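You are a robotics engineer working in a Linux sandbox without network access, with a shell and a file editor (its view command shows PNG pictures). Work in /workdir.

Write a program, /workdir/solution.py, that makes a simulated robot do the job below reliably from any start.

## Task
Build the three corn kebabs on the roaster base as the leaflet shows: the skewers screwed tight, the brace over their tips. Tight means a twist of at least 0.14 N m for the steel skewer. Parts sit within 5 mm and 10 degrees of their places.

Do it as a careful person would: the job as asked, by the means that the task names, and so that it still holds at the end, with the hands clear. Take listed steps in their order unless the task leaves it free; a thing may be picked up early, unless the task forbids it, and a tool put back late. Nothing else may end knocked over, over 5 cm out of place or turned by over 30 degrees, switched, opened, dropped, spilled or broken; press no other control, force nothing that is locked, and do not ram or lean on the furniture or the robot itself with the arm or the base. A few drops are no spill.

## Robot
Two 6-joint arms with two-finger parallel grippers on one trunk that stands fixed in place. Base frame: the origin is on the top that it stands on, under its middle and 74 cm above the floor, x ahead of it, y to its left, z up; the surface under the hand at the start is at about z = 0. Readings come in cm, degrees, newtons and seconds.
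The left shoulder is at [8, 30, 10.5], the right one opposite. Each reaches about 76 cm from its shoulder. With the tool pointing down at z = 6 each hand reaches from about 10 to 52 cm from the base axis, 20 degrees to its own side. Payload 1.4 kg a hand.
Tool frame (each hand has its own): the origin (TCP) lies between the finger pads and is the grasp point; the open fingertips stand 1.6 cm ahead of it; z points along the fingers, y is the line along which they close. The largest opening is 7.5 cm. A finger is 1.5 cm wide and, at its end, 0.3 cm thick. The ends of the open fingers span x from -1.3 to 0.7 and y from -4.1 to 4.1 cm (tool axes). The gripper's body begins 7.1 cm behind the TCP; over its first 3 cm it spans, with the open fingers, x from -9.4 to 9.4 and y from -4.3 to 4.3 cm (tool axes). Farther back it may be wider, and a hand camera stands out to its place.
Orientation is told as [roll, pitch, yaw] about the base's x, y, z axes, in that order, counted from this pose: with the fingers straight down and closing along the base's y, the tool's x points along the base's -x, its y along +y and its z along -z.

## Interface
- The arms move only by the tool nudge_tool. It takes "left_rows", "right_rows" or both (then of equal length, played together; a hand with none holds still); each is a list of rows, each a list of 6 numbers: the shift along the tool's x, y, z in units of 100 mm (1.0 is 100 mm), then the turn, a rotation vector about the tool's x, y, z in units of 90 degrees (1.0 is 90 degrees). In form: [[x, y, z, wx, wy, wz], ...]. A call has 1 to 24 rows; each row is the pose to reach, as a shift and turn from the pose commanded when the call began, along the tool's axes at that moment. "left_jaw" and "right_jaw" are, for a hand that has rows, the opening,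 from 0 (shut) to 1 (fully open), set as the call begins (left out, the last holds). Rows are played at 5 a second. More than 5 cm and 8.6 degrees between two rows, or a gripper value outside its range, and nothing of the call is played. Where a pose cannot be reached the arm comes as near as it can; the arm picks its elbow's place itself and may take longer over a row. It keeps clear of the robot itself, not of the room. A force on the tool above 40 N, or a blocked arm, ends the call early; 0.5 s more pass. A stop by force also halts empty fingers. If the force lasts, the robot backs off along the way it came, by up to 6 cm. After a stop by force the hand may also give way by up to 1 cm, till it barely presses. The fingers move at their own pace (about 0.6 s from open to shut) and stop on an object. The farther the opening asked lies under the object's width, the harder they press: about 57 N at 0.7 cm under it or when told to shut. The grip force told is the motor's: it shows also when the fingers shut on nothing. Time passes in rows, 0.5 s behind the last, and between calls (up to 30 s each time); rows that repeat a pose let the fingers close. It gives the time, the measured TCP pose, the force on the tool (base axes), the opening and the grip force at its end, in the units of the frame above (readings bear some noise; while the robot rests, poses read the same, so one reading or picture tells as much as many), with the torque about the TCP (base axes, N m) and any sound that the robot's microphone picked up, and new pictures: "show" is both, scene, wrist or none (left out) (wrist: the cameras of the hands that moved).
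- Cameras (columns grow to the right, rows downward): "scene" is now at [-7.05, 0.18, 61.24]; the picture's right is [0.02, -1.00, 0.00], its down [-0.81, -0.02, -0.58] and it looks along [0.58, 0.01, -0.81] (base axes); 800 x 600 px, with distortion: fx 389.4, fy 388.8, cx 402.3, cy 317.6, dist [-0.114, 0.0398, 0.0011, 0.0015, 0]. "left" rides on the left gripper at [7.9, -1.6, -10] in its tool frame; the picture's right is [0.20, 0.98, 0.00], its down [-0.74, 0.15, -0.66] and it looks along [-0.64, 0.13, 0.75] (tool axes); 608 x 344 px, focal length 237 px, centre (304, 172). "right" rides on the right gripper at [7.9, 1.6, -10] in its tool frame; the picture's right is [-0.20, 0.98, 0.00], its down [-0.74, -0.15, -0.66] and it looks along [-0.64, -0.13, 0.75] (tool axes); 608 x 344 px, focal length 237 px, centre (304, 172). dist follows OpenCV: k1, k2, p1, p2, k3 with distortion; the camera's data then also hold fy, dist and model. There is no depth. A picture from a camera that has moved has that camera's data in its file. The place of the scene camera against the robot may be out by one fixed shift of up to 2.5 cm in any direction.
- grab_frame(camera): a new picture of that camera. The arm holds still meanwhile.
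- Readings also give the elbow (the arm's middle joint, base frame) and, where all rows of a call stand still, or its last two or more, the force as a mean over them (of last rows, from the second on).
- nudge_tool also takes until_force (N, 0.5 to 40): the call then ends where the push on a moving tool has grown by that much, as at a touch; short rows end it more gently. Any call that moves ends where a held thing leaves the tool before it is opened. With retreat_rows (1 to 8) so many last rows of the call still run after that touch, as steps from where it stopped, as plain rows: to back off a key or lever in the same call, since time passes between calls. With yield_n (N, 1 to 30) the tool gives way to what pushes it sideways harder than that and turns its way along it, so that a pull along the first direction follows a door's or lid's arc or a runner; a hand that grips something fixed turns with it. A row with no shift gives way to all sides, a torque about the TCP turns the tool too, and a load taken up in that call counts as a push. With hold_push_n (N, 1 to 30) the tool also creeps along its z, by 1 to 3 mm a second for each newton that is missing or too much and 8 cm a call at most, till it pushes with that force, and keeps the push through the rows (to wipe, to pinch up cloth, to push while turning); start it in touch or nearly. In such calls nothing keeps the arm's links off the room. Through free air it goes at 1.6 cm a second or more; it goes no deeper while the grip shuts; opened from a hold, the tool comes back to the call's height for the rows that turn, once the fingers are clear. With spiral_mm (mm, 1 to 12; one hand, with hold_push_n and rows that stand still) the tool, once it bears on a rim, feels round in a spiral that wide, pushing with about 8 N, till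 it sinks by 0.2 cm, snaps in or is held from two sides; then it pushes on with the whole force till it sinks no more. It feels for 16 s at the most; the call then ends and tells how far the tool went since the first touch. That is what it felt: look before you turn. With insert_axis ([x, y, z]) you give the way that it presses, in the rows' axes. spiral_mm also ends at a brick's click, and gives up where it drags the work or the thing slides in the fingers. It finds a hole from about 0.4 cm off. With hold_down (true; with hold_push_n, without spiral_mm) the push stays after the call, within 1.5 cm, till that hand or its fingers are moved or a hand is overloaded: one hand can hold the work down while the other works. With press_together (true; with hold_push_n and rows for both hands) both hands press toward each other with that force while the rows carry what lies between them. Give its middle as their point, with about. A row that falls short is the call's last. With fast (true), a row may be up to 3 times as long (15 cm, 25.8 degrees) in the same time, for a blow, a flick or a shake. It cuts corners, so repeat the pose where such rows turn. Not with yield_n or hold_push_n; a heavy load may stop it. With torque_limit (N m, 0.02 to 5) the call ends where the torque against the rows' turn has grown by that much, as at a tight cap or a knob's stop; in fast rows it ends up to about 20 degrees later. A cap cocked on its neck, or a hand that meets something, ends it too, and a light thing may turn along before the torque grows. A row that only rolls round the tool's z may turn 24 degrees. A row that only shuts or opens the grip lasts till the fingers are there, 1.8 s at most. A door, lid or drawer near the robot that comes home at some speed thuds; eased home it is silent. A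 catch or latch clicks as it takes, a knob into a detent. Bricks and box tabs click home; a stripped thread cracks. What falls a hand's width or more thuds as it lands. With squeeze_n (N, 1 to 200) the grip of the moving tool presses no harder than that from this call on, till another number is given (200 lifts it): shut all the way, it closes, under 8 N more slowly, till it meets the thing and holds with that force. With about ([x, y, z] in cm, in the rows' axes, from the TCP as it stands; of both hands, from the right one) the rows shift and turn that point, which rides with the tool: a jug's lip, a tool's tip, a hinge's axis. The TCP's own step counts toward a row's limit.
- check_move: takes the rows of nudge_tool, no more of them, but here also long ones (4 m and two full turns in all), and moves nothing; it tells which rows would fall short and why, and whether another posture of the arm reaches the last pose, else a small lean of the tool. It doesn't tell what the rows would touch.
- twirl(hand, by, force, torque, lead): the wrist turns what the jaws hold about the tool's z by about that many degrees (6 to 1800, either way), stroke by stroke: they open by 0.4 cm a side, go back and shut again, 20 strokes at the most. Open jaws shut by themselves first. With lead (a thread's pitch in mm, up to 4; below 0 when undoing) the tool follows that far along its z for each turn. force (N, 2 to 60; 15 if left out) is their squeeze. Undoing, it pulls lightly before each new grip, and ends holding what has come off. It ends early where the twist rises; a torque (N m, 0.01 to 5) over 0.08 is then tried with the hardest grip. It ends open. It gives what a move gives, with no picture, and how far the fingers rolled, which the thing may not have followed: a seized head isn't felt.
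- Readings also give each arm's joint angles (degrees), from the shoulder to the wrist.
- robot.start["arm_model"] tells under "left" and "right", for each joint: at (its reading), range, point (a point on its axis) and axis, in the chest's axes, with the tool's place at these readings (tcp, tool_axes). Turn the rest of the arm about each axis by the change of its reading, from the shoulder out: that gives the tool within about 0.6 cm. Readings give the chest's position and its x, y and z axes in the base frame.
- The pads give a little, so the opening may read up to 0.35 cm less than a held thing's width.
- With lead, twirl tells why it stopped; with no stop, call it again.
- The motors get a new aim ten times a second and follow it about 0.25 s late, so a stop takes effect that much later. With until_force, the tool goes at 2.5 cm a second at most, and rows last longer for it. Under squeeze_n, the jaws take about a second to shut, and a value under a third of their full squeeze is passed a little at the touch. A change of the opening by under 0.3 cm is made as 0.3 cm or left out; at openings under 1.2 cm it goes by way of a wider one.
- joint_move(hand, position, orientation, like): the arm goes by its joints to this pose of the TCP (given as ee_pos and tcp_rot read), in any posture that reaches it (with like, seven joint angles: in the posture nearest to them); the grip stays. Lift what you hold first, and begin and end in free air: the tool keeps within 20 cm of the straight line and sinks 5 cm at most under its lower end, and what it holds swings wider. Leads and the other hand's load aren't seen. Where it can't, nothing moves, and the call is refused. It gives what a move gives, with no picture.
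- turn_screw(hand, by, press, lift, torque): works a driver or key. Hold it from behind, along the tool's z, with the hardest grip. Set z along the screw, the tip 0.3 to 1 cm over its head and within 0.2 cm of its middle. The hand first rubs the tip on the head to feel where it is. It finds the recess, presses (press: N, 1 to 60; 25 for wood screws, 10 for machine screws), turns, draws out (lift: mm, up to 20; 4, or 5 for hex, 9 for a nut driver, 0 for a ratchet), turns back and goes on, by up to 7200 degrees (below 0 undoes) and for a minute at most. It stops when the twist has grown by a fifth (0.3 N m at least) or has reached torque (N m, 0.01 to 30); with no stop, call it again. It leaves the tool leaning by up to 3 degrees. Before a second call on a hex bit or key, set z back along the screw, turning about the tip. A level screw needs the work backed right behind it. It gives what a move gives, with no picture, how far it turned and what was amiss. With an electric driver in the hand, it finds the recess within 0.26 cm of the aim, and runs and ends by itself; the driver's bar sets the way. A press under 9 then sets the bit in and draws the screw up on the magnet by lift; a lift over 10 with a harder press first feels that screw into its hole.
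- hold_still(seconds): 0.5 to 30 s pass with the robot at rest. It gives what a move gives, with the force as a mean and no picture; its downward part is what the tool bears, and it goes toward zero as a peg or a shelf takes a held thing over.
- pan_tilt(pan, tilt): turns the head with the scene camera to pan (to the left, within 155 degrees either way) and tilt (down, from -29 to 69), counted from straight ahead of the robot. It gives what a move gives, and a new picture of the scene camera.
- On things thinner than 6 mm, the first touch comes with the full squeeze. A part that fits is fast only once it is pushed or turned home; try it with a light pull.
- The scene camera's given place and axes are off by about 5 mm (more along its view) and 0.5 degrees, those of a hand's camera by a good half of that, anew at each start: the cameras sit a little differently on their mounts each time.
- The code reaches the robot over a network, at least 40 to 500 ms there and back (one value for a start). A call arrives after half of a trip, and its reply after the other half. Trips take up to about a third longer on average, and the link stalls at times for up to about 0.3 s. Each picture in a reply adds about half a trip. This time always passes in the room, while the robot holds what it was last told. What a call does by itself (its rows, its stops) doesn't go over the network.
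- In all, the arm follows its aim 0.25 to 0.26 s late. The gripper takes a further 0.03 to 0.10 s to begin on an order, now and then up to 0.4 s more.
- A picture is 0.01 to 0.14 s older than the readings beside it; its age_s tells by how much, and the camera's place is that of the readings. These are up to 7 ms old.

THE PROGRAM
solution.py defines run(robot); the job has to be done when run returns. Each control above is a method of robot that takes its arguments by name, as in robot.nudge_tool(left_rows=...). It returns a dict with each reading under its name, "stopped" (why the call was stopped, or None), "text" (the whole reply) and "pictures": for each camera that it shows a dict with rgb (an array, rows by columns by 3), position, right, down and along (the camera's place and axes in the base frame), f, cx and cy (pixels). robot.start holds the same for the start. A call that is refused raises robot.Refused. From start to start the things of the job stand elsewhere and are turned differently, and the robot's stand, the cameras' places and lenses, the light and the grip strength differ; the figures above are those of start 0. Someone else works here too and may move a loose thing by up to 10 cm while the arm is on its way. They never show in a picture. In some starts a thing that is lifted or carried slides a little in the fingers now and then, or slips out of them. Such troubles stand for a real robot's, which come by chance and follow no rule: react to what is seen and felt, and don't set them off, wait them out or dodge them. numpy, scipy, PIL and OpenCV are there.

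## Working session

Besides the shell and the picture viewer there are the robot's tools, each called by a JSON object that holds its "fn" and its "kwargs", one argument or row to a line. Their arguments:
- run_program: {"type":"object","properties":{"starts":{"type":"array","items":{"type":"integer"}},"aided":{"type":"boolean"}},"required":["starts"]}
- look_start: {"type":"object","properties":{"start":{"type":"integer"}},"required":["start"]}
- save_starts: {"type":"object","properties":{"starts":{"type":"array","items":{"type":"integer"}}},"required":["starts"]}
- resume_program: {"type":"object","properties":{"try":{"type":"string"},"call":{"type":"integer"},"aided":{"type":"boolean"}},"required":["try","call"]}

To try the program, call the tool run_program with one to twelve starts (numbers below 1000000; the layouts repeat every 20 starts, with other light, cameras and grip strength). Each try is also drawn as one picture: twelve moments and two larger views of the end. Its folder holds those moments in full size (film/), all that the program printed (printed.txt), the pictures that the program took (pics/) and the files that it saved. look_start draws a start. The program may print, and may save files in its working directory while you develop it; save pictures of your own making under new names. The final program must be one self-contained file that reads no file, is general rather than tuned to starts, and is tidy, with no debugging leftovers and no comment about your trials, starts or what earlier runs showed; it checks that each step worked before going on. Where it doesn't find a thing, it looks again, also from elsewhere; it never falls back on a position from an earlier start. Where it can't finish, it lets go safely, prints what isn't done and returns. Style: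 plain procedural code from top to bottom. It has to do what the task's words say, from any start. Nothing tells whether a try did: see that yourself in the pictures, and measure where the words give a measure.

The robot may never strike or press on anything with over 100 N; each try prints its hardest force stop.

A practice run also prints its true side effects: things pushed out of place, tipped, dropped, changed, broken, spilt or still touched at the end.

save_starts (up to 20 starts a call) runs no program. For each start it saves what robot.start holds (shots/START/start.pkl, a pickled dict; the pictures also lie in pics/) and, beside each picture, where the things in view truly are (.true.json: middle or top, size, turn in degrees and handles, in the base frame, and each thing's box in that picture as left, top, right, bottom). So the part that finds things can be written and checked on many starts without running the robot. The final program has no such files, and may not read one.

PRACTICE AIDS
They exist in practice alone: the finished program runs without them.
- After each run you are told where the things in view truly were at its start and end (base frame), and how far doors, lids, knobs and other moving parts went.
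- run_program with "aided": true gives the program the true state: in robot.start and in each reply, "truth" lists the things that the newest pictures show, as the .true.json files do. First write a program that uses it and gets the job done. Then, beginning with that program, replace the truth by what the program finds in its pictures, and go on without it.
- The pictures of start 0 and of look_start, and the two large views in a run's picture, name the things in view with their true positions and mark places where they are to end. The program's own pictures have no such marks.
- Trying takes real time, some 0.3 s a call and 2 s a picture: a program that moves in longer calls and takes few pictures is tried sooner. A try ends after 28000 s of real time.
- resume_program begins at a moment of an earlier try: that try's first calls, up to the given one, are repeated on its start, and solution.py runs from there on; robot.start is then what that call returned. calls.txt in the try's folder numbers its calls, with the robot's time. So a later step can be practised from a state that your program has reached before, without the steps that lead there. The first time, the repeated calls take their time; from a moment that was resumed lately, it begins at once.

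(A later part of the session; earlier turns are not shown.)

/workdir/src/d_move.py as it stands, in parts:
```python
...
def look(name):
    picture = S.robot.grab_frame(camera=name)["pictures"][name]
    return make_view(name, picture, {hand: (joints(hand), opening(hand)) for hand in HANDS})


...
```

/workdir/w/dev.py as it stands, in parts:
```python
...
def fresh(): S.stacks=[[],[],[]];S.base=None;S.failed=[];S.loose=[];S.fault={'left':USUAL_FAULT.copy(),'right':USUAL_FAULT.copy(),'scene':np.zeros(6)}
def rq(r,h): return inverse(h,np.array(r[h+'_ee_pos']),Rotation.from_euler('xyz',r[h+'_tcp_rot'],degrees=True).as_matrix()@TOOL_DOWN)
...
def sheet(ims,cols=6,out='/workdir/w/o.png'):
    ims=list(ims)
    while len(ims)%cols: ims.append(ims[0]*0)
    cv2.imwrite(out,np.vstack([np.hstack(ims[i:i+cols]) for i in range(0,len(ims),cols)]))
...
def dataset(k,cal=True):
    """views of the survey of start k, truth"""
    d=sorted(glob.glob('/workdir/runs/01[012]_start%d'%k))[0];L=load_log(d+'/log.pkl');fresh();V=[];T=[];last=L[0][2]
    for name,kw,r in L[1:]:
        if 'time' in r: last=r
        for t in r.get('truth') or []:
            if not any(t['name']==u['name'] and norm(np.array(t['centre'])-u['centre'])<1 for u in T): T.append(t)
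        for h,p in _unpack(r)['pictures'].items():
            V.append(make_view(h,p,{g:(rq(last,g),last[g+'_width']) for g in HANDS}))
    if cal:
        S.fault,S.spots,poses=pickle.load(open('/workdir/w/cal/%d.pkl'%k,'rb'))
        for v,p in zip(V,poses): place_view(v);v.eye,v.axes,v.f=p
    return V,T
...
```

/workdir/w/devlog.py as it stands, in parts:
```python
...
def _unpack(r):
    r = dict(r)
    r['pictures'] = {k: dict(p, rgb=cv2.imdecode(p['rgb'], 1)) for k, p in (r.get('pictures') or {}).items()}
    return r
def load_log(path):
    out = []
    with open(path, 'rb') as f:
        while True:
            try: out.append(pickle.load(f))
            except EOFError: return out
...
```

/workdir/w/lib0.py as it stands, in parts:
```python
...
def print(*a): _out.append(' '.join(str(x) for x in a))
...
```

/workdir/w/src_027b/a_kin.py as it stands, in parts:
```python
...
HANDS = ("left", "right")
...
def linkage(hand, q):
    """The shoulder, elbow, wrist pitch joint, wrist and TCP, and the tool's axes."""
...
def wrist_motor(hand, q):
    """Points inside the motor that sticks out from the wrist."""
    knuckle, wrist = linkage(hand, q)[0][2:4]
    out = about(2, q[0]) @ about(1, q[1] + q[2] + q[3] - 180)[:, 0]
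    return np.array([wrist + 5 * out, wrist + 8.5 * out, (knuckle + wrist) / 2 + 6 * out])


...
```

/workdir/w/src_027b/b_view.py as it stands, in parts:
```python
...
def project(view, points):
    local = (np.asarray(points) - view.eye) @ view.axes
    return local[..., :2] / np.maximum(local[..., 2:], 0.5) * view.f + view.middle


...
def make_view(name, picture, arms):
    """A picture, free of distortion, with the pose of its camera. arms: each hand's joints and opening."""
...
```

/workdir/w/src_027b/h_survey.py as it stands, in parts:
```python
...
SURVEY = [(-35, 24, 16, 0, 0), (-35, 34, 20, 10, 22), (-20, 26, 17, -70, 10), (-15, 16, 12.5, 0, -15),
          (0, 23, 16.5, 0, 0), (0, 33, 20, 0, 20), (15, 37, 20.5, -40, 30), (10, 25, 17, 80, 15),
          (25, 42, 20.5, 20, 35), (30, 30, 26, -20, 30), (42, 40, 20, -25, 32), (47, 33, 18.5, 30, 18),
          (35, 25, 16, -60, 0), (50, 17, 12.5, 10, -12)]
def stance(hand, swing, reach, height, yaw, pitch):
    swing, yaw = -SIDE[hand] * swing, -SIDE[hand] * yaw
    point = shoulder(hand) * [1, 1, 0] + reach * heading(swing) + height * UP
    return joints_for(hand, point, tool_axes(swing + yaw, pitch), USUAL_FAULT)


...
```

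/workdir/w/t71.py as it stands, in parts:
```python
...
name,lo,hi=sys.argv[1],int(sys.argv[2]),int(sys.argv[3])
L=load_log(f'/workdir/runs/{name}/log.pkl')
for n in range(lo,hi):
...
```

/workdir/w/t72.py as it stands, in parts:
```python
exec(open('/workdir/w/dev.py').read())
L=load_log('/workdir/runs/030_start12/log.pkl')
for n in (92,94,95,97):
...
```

View /workdir/w/o.png

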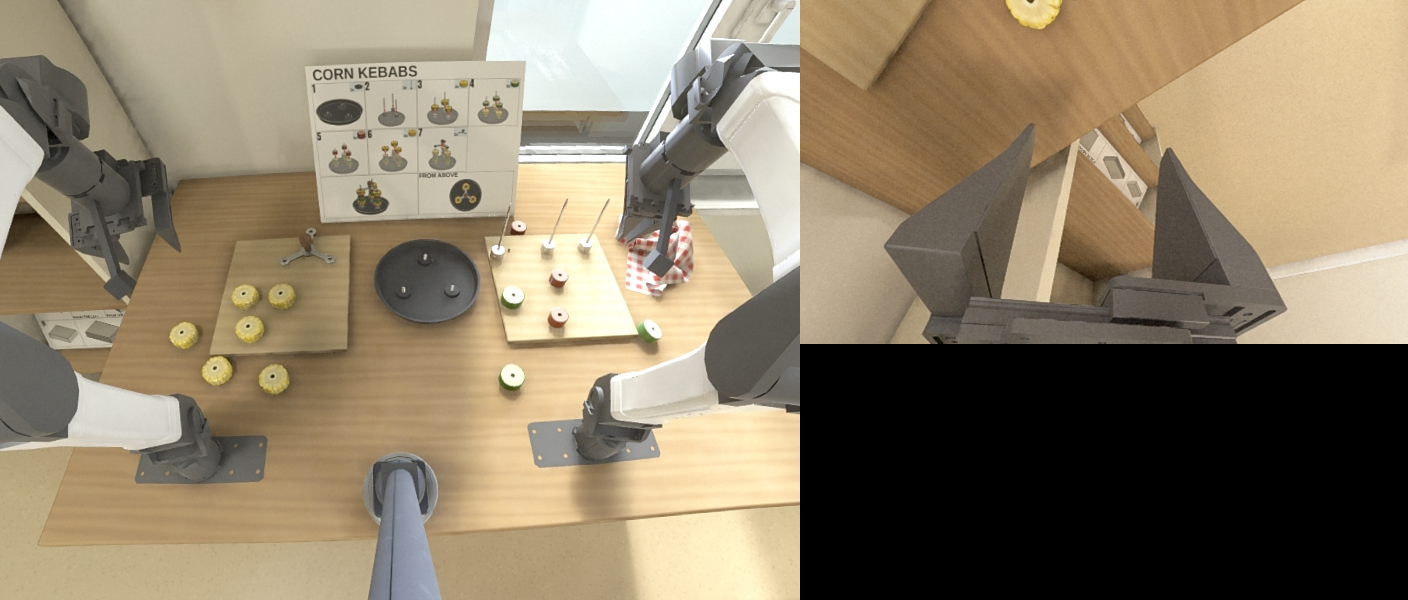

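```bash
cd /workdir && cat > w/t73.py <<'E'
exec(open('/workdir/w/dev.py').read()); fresh()
L=load_log('/workdir/runs/030_start12/log.pkl')
def V(n,c):
    r=next(L[m][2] for m in range(n,0,-1) if 'time' in L[m][2])
    return make_view(c,_unpack(L[n][2])['pictures'][c],{g:(rq(r,g),r[g+'_width']) for g in HANDS})
for name,n in (('030_start12',94),('029_start7',316)):
    q=rq(load_log(f'/workdir/runs/{name}/log.pkl')[n][2],'left'); print(name,q,wrist_motor('left',q)[1],linkage('left',q)[0][2:4].ravel())
for p in SURVEY[:4]:
    q=stance('left',*p); print(p,wrist_motor('left',q)[1],linkage('left',q)[0][2:4].ravel())
ims=[]
for n in range(1,24):
    if L[n][0]=='grab_frame':
        c=L[n][1]['camera']; v=V(n,c); im=(255*(v.image[...,::-1]/255.)**.7).astype(np.uint8).copy()
        for x,y,col in ((40,56,(0,0,255)),(40,60,(0,255,0)),(35,56,(255,0,0)),(45,56,(255,0,255))):
            P=np.linspace([x,y,-60],[x,y,45],43); ok=(P-v.eye)@v.axes[:,2]>3
            for u in project(v,P[ok]): cv2.circle(im,tuple(u.astype(int)),1,col,-1)
        if c=='scene': im=im[:344,:608]
        cv2.putText(im,str(n),(3,15),0,.5,(255,0,255),1); ims.append(im)
sheet(ims[:6],2)
E
python3 w/t73.py
```

```text
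030_start12 [35.64 14.63 68.87 86.89 -2.11 -7.04] [40.09 54.44 38.9 ] [32.27 48.84 44.78 33.28 49.56 37.48]
029_start7 [33.91  7.49 81.05 65.56  0.11  0.44] [39.74 52.68 40.35] [30.71 46.61 43.3  33.4  48.42 36.64]
(-35, 24, 16, 0, 0) [36.16 51.12 32.83] [29.16 46.22 40.18 29.2  46.24 32.78]
(-35, 34, 20, 10, 22) [38.22 53.13 40.49] [29.55 46.9  44.12 31.83 48.54 37.27]
(-20, 26, 17, -70, 10) [38.17 43.61 34.91] [29.86 40.1  41.65 30.37 40.31 34.27]
(-15, 16, 12.5, 0, -15) [37.6  38.47 25.36] [31.5  36.83 34.69 29.66 36.34 27.54]
```

View /workdir/w/o.png

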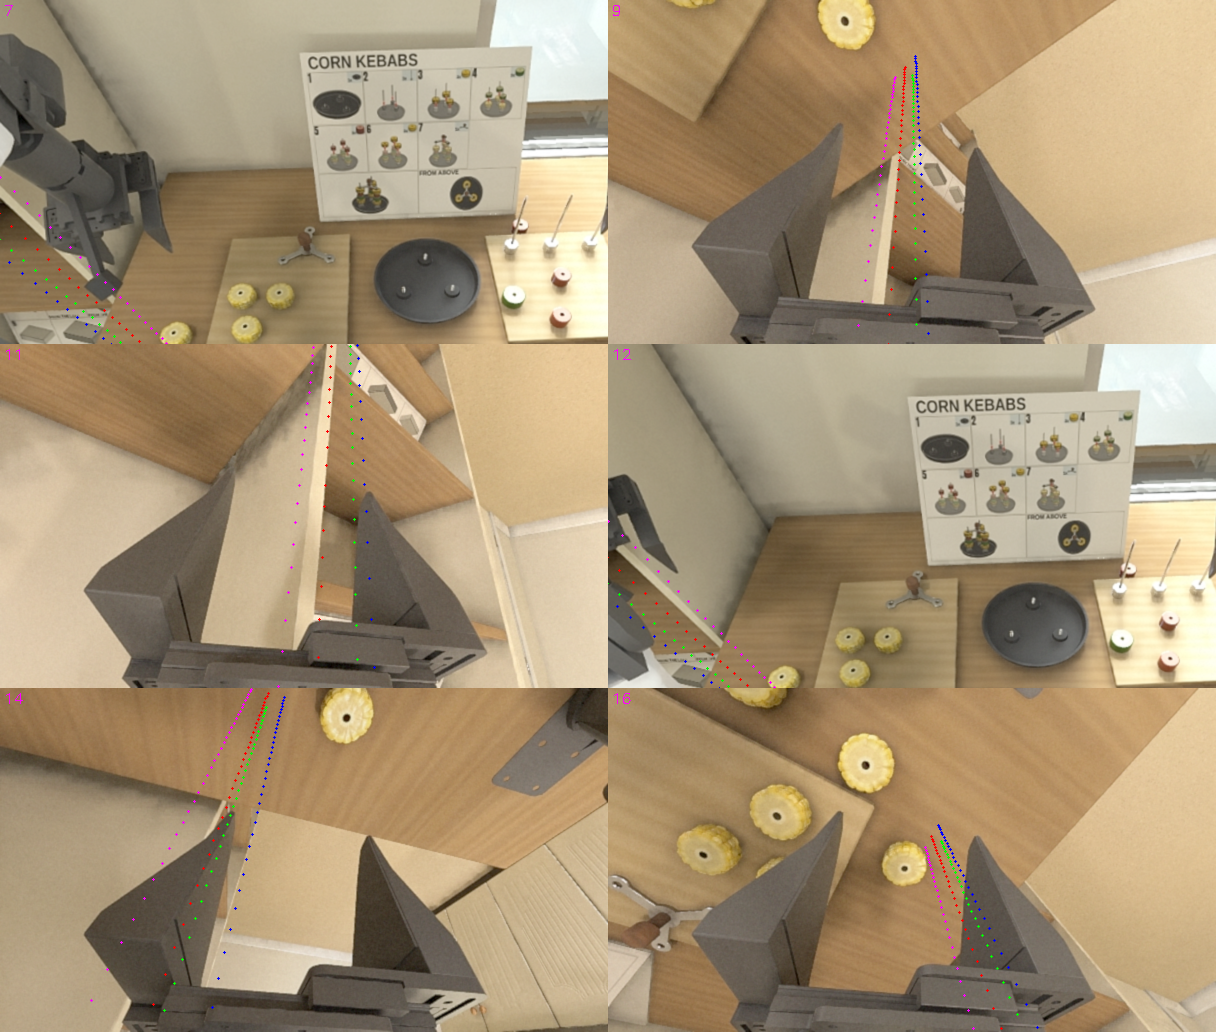

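```bash
cd /workdir && ls && wc -l src/*.py
```

```text
pics
runs
shots
solution.py
src
start0
w
  147 src/a_kin.py
  238 src/b_view.py
  137 src/c_cal.py
  138 src/d_move.py
  121 src/e_shapes.py
  349 src/f_find.py
  202 src/g_room.py
   59 src/h_survey.py
  221 src/i_plan.py
  353 src/j_act.py
   82 src/z_run.py
 2047 total
```

```bash
cd /workdir && cat src/a_kin.py src/d_move.py src/g_room.py src/h_survey.py
```

```text
"""Builds the three corn kebabs: skewers screwed on, four layers of rounds, the brace on top.

Lengths are in cm, angles in degrees, forces in N. A pose is (point, 3x3 matrix of axes).
"""
import re
from itertools import cycle, islice, product
from types import SimpleNamespace

import cv2
import numpy as np
from scipy import sparse
from scipy.sparse.csgraph import connected_components
from scipy.sparse.linalg import spsolve
from scipy.spatial import ConvexHull, KDTree
from scipy.spatial.distance import cdist
from scipy.spatial.transform import Rotation

HANDS = ("left", "right")
SIDE = {"left": 1, "right": -1}
UP = np.array([0.0, 0.0, 1.0])
TOOL_DOWN = np.diag([-1.0, 1.0, -1.0])
JOINT_LOW = np.array([-148.0, -88, 2, -88, -88, -118])
JOINT_HIGH = np.array([148.0, 118, 175, 88, 88, 118])
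FULL_OPEN = 7.5

S = SimpleNamespace()  # what the program knows about the robot and the table


# ---------------------------------------------------------------- geometry and kinematics

def unit(v):
    return v / np.maximum(np.linalg.norm(v, axis=-1, keepdims=True), 1e-9)


def norm(v):
    return float(np.linalg.norm(v))


def turn(vector):
    """The matrix of a rotation vector."""
    return Rotation.from_rotvec(vector, degrees=True).as_matrix()


def turn_of(matrix):
    return Rotation.from_matrix(matrix).as_rotvec(degrees=True)


def about(axis, angle):
    """The turn about the base's x (0), y (1) or z (2)."""
    c, s = np.cos(np.radians(angle)), np.sin(np.radians(angle))
    i, j = (axis + 1) % 3, (axis + 2) % 3
    m = np.eye(3)
    m[i, i], m[i, j], m[j, i], m[j, j] = c, -s, s, c
    return m


def heading(angle):
    return np.array([np.cos(np.radians(angle)), np.sin(np.radians(angle)), 0.0])


def bearing(v):
    return float(np.degrees(np.arctan2(v[1], v[0])))


def wrap(angle, period=360):
    return (angle + period / 2) % period - period / 2


def tool_axes(yaw, pitch, roll=0.0):
    """The fingers point down, swung by pitch toward the heading yaw; the camera trails."""
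    return about(2, yaw) @ about(1, -pitch) @ about(0, roll) @ TOOL_DOWN


def shoulder(hand):
    return np.array([6.0, 30.0 * SIDE[hand], 10.5])


def linkage(hand, q):
    """The shoulder, elbow, wrist pitch joint, wrist and TCP, and the tool's axes."""
    swing = about(2, q[0])
    first = shoulder(hand) + 2 * swing[:, 0]
    elbow = first + swing @ about(1, q[1]) @ [0, 0, 26.4]
    knuckle = elbow + swing @ about(1, q[1] + q[2] - 90) @ [24.5, 0, 6]
    axes = swing @ about(1, q[1] + q[2] + q[3] - 180)
    wrist = knuckle - 7.4 * axes[:, 2]
    axes = axes @ about(0, q[4]) @ about(2, q[5]) @ TOOL_DOWN
    return np.array([first, elbow, knuckle, wrist, wrist + axes @ [4.4, 0, 16.63]]), axes


def wrist_motor(hand, q):
    """Points inside the motor that sticks out from the wrist."""
    knuckle, wrist = linkage(hand, q)[0][2:4]
    out = about(2, q[0]) @ about(1, q[1] + q[2] + q[3] - 180)[:, 0]
    return np.array([wrist + 5 * out, wrist + 8.5 * out, (knuckle + wrist) / 2 + 6 * out])


def forward(hand, q):
    points, axes = linkage(hand, q)
    return points[4], axes


def inverse(hand, point, axes):
    """The six joint angles for a pose; beyond reach the elbow's angle is out of its range."""
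    wrist = point - axes @ [4.4, 0, 16.63] - shoulder(hand)
    swing = bearing(wrist)
    z = about(2, -swing) @ axes[:, 2]
    pitch, side = np.arctan2(-z[0], -z[2]), np.degrees(np.arcsin(np.clip(z[1], -1, 1)))
    roll = (about(2, swing) @ about(1, np.degrees(pitch)) @ about(0, side) @ TOOL_DOWN).T @ axes
    out, high = norm(wrist[:2]) - 2 + 7.4 * np.sin(pitch), wrist[2] + 7.4 * np.cos(pitch)
    upper, fore, crook = 26.4, np.hypot(24.5, 6), np.arctan2(6, 24.5)
    cosine = (out ** 2 + high ** 2 - upper ** 2 - fore ** 2) / (2 * upper * fore)
    bend = np.arccos(np.clip(cosine, -1, 1))
    lift = np.arctan2(out, high) - np.arctan2(fore * np.sin(bend), upper + fore * np.cos(bend))
    lift, elbow, pitch = np.degrees([lift, bend + crook, pitch])
    return np.array([swing, lift, elbow if cosine < 0.97 else -90.0, pitch + 180 - lift - elbow,
                     side, -bearing(roll[:, 0])])


def joint_error(hand, q, fault):
    """How far the joints truly lie from their readings: fixed offsets, and sag under the weight."""
    points, axes = linkage(hand, q)
    middles = np.vstack([(points[:3] + points[1:4]) / 2, points[3] + 6 * axes[:, 2]])
    weights = np.array([13.0, 10, 4.5, 11])
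    load = [weights[j:] @ (middles[j:] - points[j]) @ heading(q[0]) / 100 for j in range(3)]
    load += [weights[3] * 0.06 * (axes[:, 2] @ heading(q[0] + 90)) * -1]
    return fault[:6] + np.r_[0, fault[6:10] * load, 0]


def true_pose(hand, q, fault=None):
    """Where the tool truly is at the joint readings q."""
    fault = S.fault[hand] if fault is None else fault
    point, axes = forward(hand, q + joint_error(hand, q, fault))
    tilt = turn(fault[13:16])
    return shoulder(hand) + fault[10:13] + tilt @ (point - shoulder(hand)), tilt @ axes


def joints_for(hand, point, axes, fault=None):
    """The joint readings at which the tool truly has this pose."""
    fault = S.fault[hand] if fault is None else fault
    tilt = turn(fault[13:16]).T
    q = inverse(hand, shoulder(hand) + tilt @ (point - shoulder(hand) - fault[10:13]), tilt @ axes)
    return q - joint_error(hand, q, fault)


def joint_room(q):
    return float(min((q - JOINT_LOW).min(), (JOINT_HIGH - q).min()))


# ---------------------------------------------------------------- moving

JOINT_LAG = np.array([0.15, 0.33, 0.42, 0.33, 0.3, 0.3])  # how far friction keeps a joint behind its command


class Trouble(Exception):
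    """A step did not work."""


def told_pose(hand):
    axes = Rotation.from_euler("xyz", S.reply[hand + "_tcp_rot"], degrees=True).as_matrix() @ TOOL_DOWN
    return np.array(S.reply[hand + "_ee_pos"]), axes


def joints(hand):
    return inverse(hand, *told_pose(hand))


def pose(hand):
    return true_pose(hand, joints(hand))


def opening(hand):
    return S.reply[hand + "_width"]


def rows_for(hand, path):
    point, axes = forward(hand, S.command[hand])
    poses = [forward(hand, q) for q in path]
    return {hand + "_rows": [np.r_[axes.T @ (p - point) / 10, turn_of(axes.T @ a) / 90].tolist() for p, a in poses]}


def play(hand, path, jaw=None, **options):
    """One call through these joint angles. Tells why it did not get to their end, if it did not."""
    if jaw is not None:
        options[hand + "_jaw"] = float(np.clip(jaw / FULL_OPEN, 0, 1))
    try:
        S.reply = S.robot.nudge_tool(**rows_for(hand, path), **options)
    except S.robot.Refused as refusal:
        S.goal[hand] = S.command[hand]
        raise Trouble(refusal)
    short = "out of reach" in S.reply["text"] or norm(forward(hand, path[-1])[0] - told_pose(hand)[0]) > 3
    stopped = S.reply["stopped"] or ("it fell short" if short else None)
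    S.command[hand] = path[-1]
    if stopped:
        S.command[hand] = S.goal[hand] = joints(hand)
        if not S.reply["stopped"]:
            anchor(hand)
    return stopped


def pace(hand, path, step):
    """A path of joint angles cut anew into rows of even length that ease in and out."""
    poses = [forward(hand, q) for q in path]
    lengths = [max(norm(b[0] - a[0]) / step, norm(turn_of(a[1].T @ b[1])) / min(7, 4 * step),
                   abs(change).max() / 9, 1e-6)
               for a, b, change in zip(poses, poses[1:], np.diff(path, axis=0))]
    done = np.r_[0, np.cumsum(lengths)]
    weights = np.r_[0.5, np.ones(max(int(np.ceil(done[-1] - 1.25)), 0)), 0.5, 0.25] if done[-1] > 0.3 else np.ones(1)
    stops = np.cumsum(weights) / weights.sum() * done[-1]
    return np.array([np.interp(stops, done, column) for column in np.array(path).T]).T


def follow(hand, path, step=3.5, jaw=None, **options):
    """Takes the hand along a path of joint angles that begins at its last goal, leading each joint by its lag."""
    lead, before, rows = S.command[hand] - S.goal[hand], S.goal[hand], []
    for q in pace(hand, [before] + list(path), step):
        lead = lead + (np.sign(q - before) * JOINT_LAG - lead) * np.minimum(abs(q - before) / 0.4, 1)
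        rows, before = rows + [q + lead], q
    S.goal[hand] = np.array(path[-1])
    for first in range(0, len(rows), 24):
        stopped = play(hand, rows[first:first + 24], jaw, **options)
        if stopped:
            return stopped
    return None


def line(hand, start, end):
    """The joint angles along a straight way between two poses."""
    swing = turn_of(start[1].T @ end[1])
    count = int(max(norm(end[0] - start[0]) / 1.5, norm(swing) / 5)) + 1
    return [joints_for(hand, start[0] + (end[0] - start[0]) * k / count, start[1] @ turn(swing * k / count))
            for k in range(1, count + 1)]


def goal(hand):
    return true_pose(hand, S.goal[hand])


def move(hand, point, axes=None, **options):
    """Takes the tool along a straight line to a pose."""
    start = goal(hand)
    path = line(hand, start, (np.array(point, float), start[1] if axes is None else axes))
    if min(joint_room(q) for q in path) < 0:
        raise Trouble(f"the {hand} hand does not reach {np.round(point)}")
    return follow(hand, path, **options)


def settle(hand, within, ahead=np.zeros(3)):
    """Works against the joints' friction until the point ahead of the TCP is at its goal; height counts less."""
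    for _ in range(6):
        (point, axes), (aim, aim_axes) = pose(hand), goal(hand)
        if norm((point + axes @ ahead - aim - aim_axes @ ahead) * [1, 1, 0.4]) < within:
            return
        error, lag = S.goal[hand] - joints(hand), S.command[hand] - joints(hand)
        lead = np.sign(error) * np.clip(lag * np.sign(error), 0.6 * JOINT_LAG, 1.2)
        play(hand, [S.goal[hand] + np.where(abs(error) < 0.4 * JOINT_LAG, lag, lead)])


def anchor(hand):
    """Rows count from the commanded pose, which no reading tells; this sets it."""
    point, axes = forward(hand, S.goal[hand])
    angles = Rotation.from_matrix(axes @ TOOL_DOWN.T).as_euler("xyz", degrees=True)
    S.reply = S.robot.joint_move(hand=hand, position=point.tolist(), orientation=angles.tolist(),
                                 like=list(S.reply[hand + "_joint angles"]))
    S.command[hand] = S.goal[hand]


def grip(hand, width, squeeze=200, rows=4):
    play(hand, [S.command[hand]] * rows, width, squeeze_n=squeeze)
    return opening(hand)


def look(name):
    picture = S.robot.grab_frame(camera=name)["pictures"][name]
    return make_view(name, picture, {hand: (joints(hand), opening(hand)) for hand in HANDS})


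def begin(robot):
    S.robot, S.reply = robot, robot.start
    S.fault = {"left": USUAL_FAULT.copy(), "right": USUAL_FAULT.copy(), "scene": np.zeros(6)}
    S.command = {hand: joints(hand) for hand in HANDS}
    S.goal = dict(S.command)
    S.held = {hand: None for hand in HANDS}
    S.loose, S.boards, S.fixed, S.clutter = [], [], NOTHING, NOTHING
    S.base, S.stacks = None, [[], [], []]  # the kinds of the parts that are on each stud, from the bottom up
    S.failed, S.chance = [], np.random.default_rng(0)

# ---------------------------------------------------------------- keeping clear of things

def balls(points, radius):
    """Obstacles are balls: rows of a middle and a radius."""
    points = np.reshape(points, (-1, 3))
    return np.c_[points, np.full(len(points), radius)]


NOTHING = np.zeros((0, 4))
PART_BALLS = {
    "skewer": np.vstack([balls(0.95 * UP, 1.4), balls(np.linspace(2.4 * UP, 13.3 * UP, 22), 0.25)]),
    "brace": np.vstack([balls(np.vstack(BRACE_PLATE)[::3] - 0.15 * UP, 0.2), balls(UP, 0.9), balls(3.1 * UP, 1.3)]),
    **{kind: np.vstack([balls(arc(radius - 0.5, 0, 330, 12) + z * UP, 0.5) for z in (0.5, height - 0.5)]
                       + [balls(height / 2 * UP, height / 2)]) for kind, (radius, height) in ROUNDS.items()}}
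ROBOT_BALLS = np.vstack([balls(np.linspace([6, y, 2], [6, y, 12], 4), 4.5) for y in (30, -30)]
                        + [balls(np.linspace([6, y - 8, -2], [6, y + 8, -2], 5), 4.2) for y in (30, -30)]
                        + [balls(np.linspace([-1, 0, 2], [-6, 0, 60], 16), 5)])
BODY_CORNERS = np.vstack([part.points for part in BODY_PARTS])
FINGER_EDGES = np.vstack([np.linspace(part.points[:4], part.points[4:8], 6).reshape(-1, 3) for part in FINGER_PARTS])
JOINT_LEVERS = np.array([0.7, 0.7, 0.55, 0.4, 0.3, 0.2])  # cm for a degree
SAG = 1.2  # how far a carried part may slide down in the fingers without touching anything


def balls_of(part):
    own = PART_BALLS[part.kind]
    return np.c_[part.x[:3] + own[:, :3] @ axes_of(part.x).T, own[:, 3]]


def base_balls():
    if S.base is None:
        return NOTHING
    return np.vstack([balls(arc(9.5, 0, 354, 60) + S.base[:3] + 1.2 * UP, 0.65), balls(studs(S.base) + 0.5 * UP, 1.4)])


def obstacles(hand, *without):
    """All that this hand could hit while the other one rests, but for the given parts."""
    other = HANDS[1 - HANDS.index(hand)]
    q = stance(other, *REST)
    knots, (point, axes) = linkage(other, q)[0], true_pose(other, q)
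    arm = [balls(np.linspace(knots[:-1], knots[1:], 5), 6), balls(wrist_motor(other, q), 5),
           balls(point + (BODY_CORNERS * mirror(other)) @ axes.T, 3)]
    parts = [balls_of(part) for part in S.loose + built() if not any(part is thing for thing in without)]
    return np.vstack([ROBOT_BALLS, S.fixed, S.clutter, base_balls()] + arm + parts)


def above_ground(points):
    """How far points are from the table, the boards and the floor of the base."""
    gaps = points[:, 2]
    if S.base is not None:
        gaps = gaps - FLOOR * (np.linalg.norm(points[:, :2] - S.base[:2], axis=1) < BASE_RADIUS)
    for x in S.boards:
        outside = abs((points - [x[0], x[1], 0]) @ about(2, x[2]))[:, :2] - x[3:5]
        gaps = np.minimum(gaps, np.maximum(outside.max(1), points[:, 2] - BOARD))
    return gaps


def ball_gap(some, others):
    return (cdist(some[:, :3], others[:, :3]) - some[:, 3:] - others[:, 3]).min()


def hull_gap(hull, points, radii):
    return ((points @ hull.equations[:, :3].T + hull.equations[:, 3]).max(1) - radii).min()


def clearance(hand, q, width, room, load=NOTHING):
    """How much more than the least safe gap the arm and its load (balls in tool axes) keep from everything."""
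    if joint_room(q) < 0.5:
        return -np.inf
    knots, (point, axes) = linkage(hand, q)[0], true_pose(hand, q)
    limbs = np.vstack([balls(np.linspace(knots[1], knots[2], 5), 4.5), balls(knots[3], 4.5),
                       balls(wrist_motor(hand, q), 3.8)])
    cargo = np.c_[point + load[:, :3] @ axes.T, load[:, 3]]
    spheres = np.vstack([limbs, cargo])
    gaps = [ball_gap(spheres, room), (above_ground(spheres[:, :3]) - spheres[:, 3]).min()]
    near = np.vstack([room[cdist(room[:, :3], [point - 7 * axes[:, 2]])[:, 0] < 20],
                      balls(np.linspace(knots[0], knots[1], 5), 3.5)])
    local = (near[:, :3] - point) @ axes * mirror(hand)
    folded = np.c_[local[:, 0], abs(local[:, 1]) - width / 2, local[:, 2]]
    gaps += [hull_gap(part, local, near[:, 3]) - 0.5 for part in BODY_PARTS]
    gaps += [hull_gap(part, folded, near[:, 3]) - 0.2 for part in FINGER_PARTS]
    fingers = np.vstack([(FINGER_EDGES + [0, width / 2, 0]) * [1, side, 1] for side in (1, -1)])
    gaps += [above_ground(point + fingers @ axes.T).min() - 0.15,
             above_ground(point + (BODY_CORNERS * mirror(hand)) @ axes.T).min() - 0.5]
    return min(gaps)


def off_body(hand, q):
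    """How far the hand is from the robot's trunk and shoulders."""
    point, axes = forward(hand, q)
    return ball_gap(balls(point + (BODY_CORNERS * mirror(hand)) @ axes.T, 0), ROBOT_BALLS)


def allowed(hand, path):
    """Whether the robot lets the arm take these postures; it is asked about those that come near its body."""
    near = [q for q in path if off_body(hand, q) < 8.5]
    for first in range(0, len(near), 20):
        lead_in = np.linspace(S.command[hand], near[first], 4)[1:-1]
        answer = S.robot.check_move(**rows_for(hand, [*lead_in, *near[first:first + 20]]))["text"]
        if any(int(row) > len(lead_in) for row in re.findall(r"\d+", answer.split("(")[0])):
            return False
    return True


def allowed_loosely(hand, path):
    """Whether these postures are allowed even if the tool is a little off to any side."""
    poses, shifts = [true_pose(hand, q) for q in path], arc(0.6, 0, 270, 4) - 0.2 * UP
    return allowed(hand, [joints_for(hand, point + shift, axes) for point, axes in poses for shift in shifts])


def between(start, end):
    count = int(norm((end - start) * JOINT_LEVERS) / 1.5) + 2
    return np.linspace(start, end, count + 1)[1:]


def distance(start, end):
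    return norm((end - start) * JOINT_LEVERS)


def sprout(hand, tree, target):
    """A chain of the tree made longer by a random posture: close by, or high above the way to the target."""
    if S.chance.random() < 0.6:
        chain = tree[S.chance.integers(len(tree))]
        point, axes = true_pose(hand, chain[-1])
        return chain + [joints_for(hand, point + S.chance.normal(2 * UP, 3), turn(S.chance.normal(0, 10, 3)) @ axes)]
    first, last = forward(hand, tree[0][0])[0], forward(hand, target)[0]
    point = first + (last - first) * S.chance.uniform(-0.1, 0.7) + S.chance.normal(0, 4, 3)
    point[2] = S.chance.uniform(10, 28)
    yaw = bearing(point - shoulder(hand)) + S.chance.uniform(-50, 50)
    q = joints_for(hand, point, tool_axes(yaw, S.chance.uniform(0, 50)))
    return min(tree, key=lambda chain: distance(chain[-1], q)) + [q]


def route(hand, start, end, width, load):
    """A short chain of postures with free ways between them; the margin may shrink only at its ends."""
    room = obstacles(hand)
    ends = [(q, clearance(hand, q, width, room, load)) for q in (start, end)]

    def free(q):
        margin = min(1.5, *(gap - 0.15 + 0.1 * distance(q, near) for near, gap in ends))
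        return clearance(hand, q, width, room, load) > margin

    def passable(first, last):
        path = between(first, last)
        return free(last) and all(map(free, S.chance.permutation(path))) and allowed(hand, path[:-1])

    if passable(start, end):
        return [end]
    trees, found = ([[start]], [[end]]), []
    for k in range(1500):
        own, other = trees[k % 2], trees[1 - k % 2]
        chain = sprout(hand, own, other[0][0])
        if passable(*chain[-2:]):
            own.append(chain)
            partner = min(other, key=lambda branch: distance(branch[-1], chain[-1]))
            if passable(chain[-1], partner[-1]):
                found.append(partner + chain[::-1] if k % 2 else chain + partner[::-1])
        if len(found) > 2 or found and k > 100:
            break
    if not found:
        raise Trouble(f"the {hand} hand finds no free way")
    chain = min(found, key=lambda chain: sum(map(distance, chain, chain[1:])))
    for _ in range(2):
        ahead, chain = [q for a, b in zip(chain, chain[1:]) for q in ((a + b) / 2, b)], chain[:1]
        while ahead:
            k = next(k for k in reversed(range(len(ahead))) if k == 0 or passable(chain[-1], ahead[k]))
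            chain, ahead = chain + [ahead[k]], ahead[k + 1:]
        chain.reverse()
    return chain[1:]


def load_of(part):
    """The balls of a held part in tool axes, also as they would be if it slid down in the fingers."""
    if part is None:
        return NOTHING
    own = np.vstack([PART_BALLS[part.kind], PART_BALLS[part.kind][::2] - [0, 0, SAG, 0]])
    return np.c_[(own[:, :3] - part.grasp[0]) @ part.grasp[1], own[:, 3]]


def travel(hand, end, width=None):
    """Takes the hand, with what it holds, round all obstacles to a posture.
    A skewer that slid down would be dragged along, so it goes by short stages and is looked at after each."""
    if distance(end, stance(hand, *REST)) > 1:
        rest(HANDS[1 - HANDS.index(hand)])
    part = S.held[hand]
    watched, grasp = (part.kind == "skewer", part.grasp) if part else (False, None)
    for q in route(hand, S.goal[hand], end, max(opening(hand), width or 0), load_of(part)):
        path = between(S.goal[hand], q)
        for stage in np.array_split(path, (len(path) + 3) // 4 if watched else 1):
            stopped = follow(hand, stage, step=3 if part else 4, jaw=width)
            if stopped:
                raise Trouble(f"the {hand} hand was stopped on its way: {stopped}")
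            if watched:
                see_held(hand, look(hand))
                if part.grasp[0][2] > grasp[0][2] + SAG:
                    raise Trouble("the skewer has slid down in the fingers")


def rest(hand):
    if distance(S.goal[hand], stance(hand, *REST)) > 1:
        travel(hand, stance(hand, *REST))
        anchor(hand)

# ---------------------------------------------------------------- looking over the table

# Where a hand looks from: bearing (inward) and distance from its foot, height, yaw (inward) and pitch.
REST = (-10, 24, 20, 0, 20)
SURVEY = [(-35, 24, 16, 0, 0), (-35, 34, 20, 10, 22), (-20, 26, 17, -70, 10), (-15, 16, 12.5, 0, -15),
          (0, 23, 16.5, 0, 0), (0, 33, 20, 0, 20), (15, 37, 20.5, -40, 30), (10, 25, 17, 80, 15),
          (25, 42, 20.5, 20, 35), (30, 30, 26, -20, 30), (42, 40, 20, -25, 32), (47, 33, 18.5, 30, 18),
          (35, 25, 16, -60, 0), (50, 17, 12.5, 10, -12)]


def stance(hand, swing, reach, height, yaw, pitch):
    swing, yaw = -SIDE[hand] * swing, -SIDE[hand] * yaw
    point = shoulder(hand) * [1, 1, 0] + reach * heading(swing) + height * UP
    return joints_for(hand, point, tool_axes(swing + yaw, pitch), USUAL_FAULT)


def rising(hand, point, axes, height):
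    """A path straight up; the fingers swing outward as far as the wrist needs it."""
    path, outward = [], bearing(point - shoulder(hand))
    for z in np.linspace(point[2], height, int(abs(height - point[2])) + 2)[1:]:
        for _ in range(40):
            q = joints_for(hand, np.r_[point[:2], z], axes)
            if q[3] < JOINT_HIGH[3] - 2:
                break
            axes = turn(2 * heading(outward - 90)) @ axes
        path.append(q)
    return path


def survey():
    """Pictures from many postures of both arms, and from the head with the arms here and there."""
    for hand in HANDS:
        follow(hand, rising(hand, *goal(hand), 20), step=2.5)
        follow(hand, [stance(hand, *REST)])
        anchor(hand)
    views = [look("scene")]
    for hand in HANDS:
        for number, place in enumerate(SURVEY + [REST]):
            follow(hand, [stance(hand, *place)], step=4.5)
            views.append(look(hand))
            if number in (1, 12):
                views.append(look("scene"))
    return views


def survey_again():
    """Pictures from new postures near the first ones, as far as they are clear of what now stands on the table."""
    views = [look("scene")]
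    for hand in HANDS:
        room = obstacles(hand)
        for place in SURVEY:
            postures = (stance(hand, *S.chance.normal(place, [3, 1.5, 1, 12, 3])) for _ in range(12))
            for q in islice((q for q in postures if joint_room(q) > 2 and clearance(hand, q, FULL_OPEN, room) > 1.5
                             and allowed(hand, [q])), 1):
                travel(hand, q, FULL_OPEN)
                views.append(look(hand))
        rest(hand)
    return views
```

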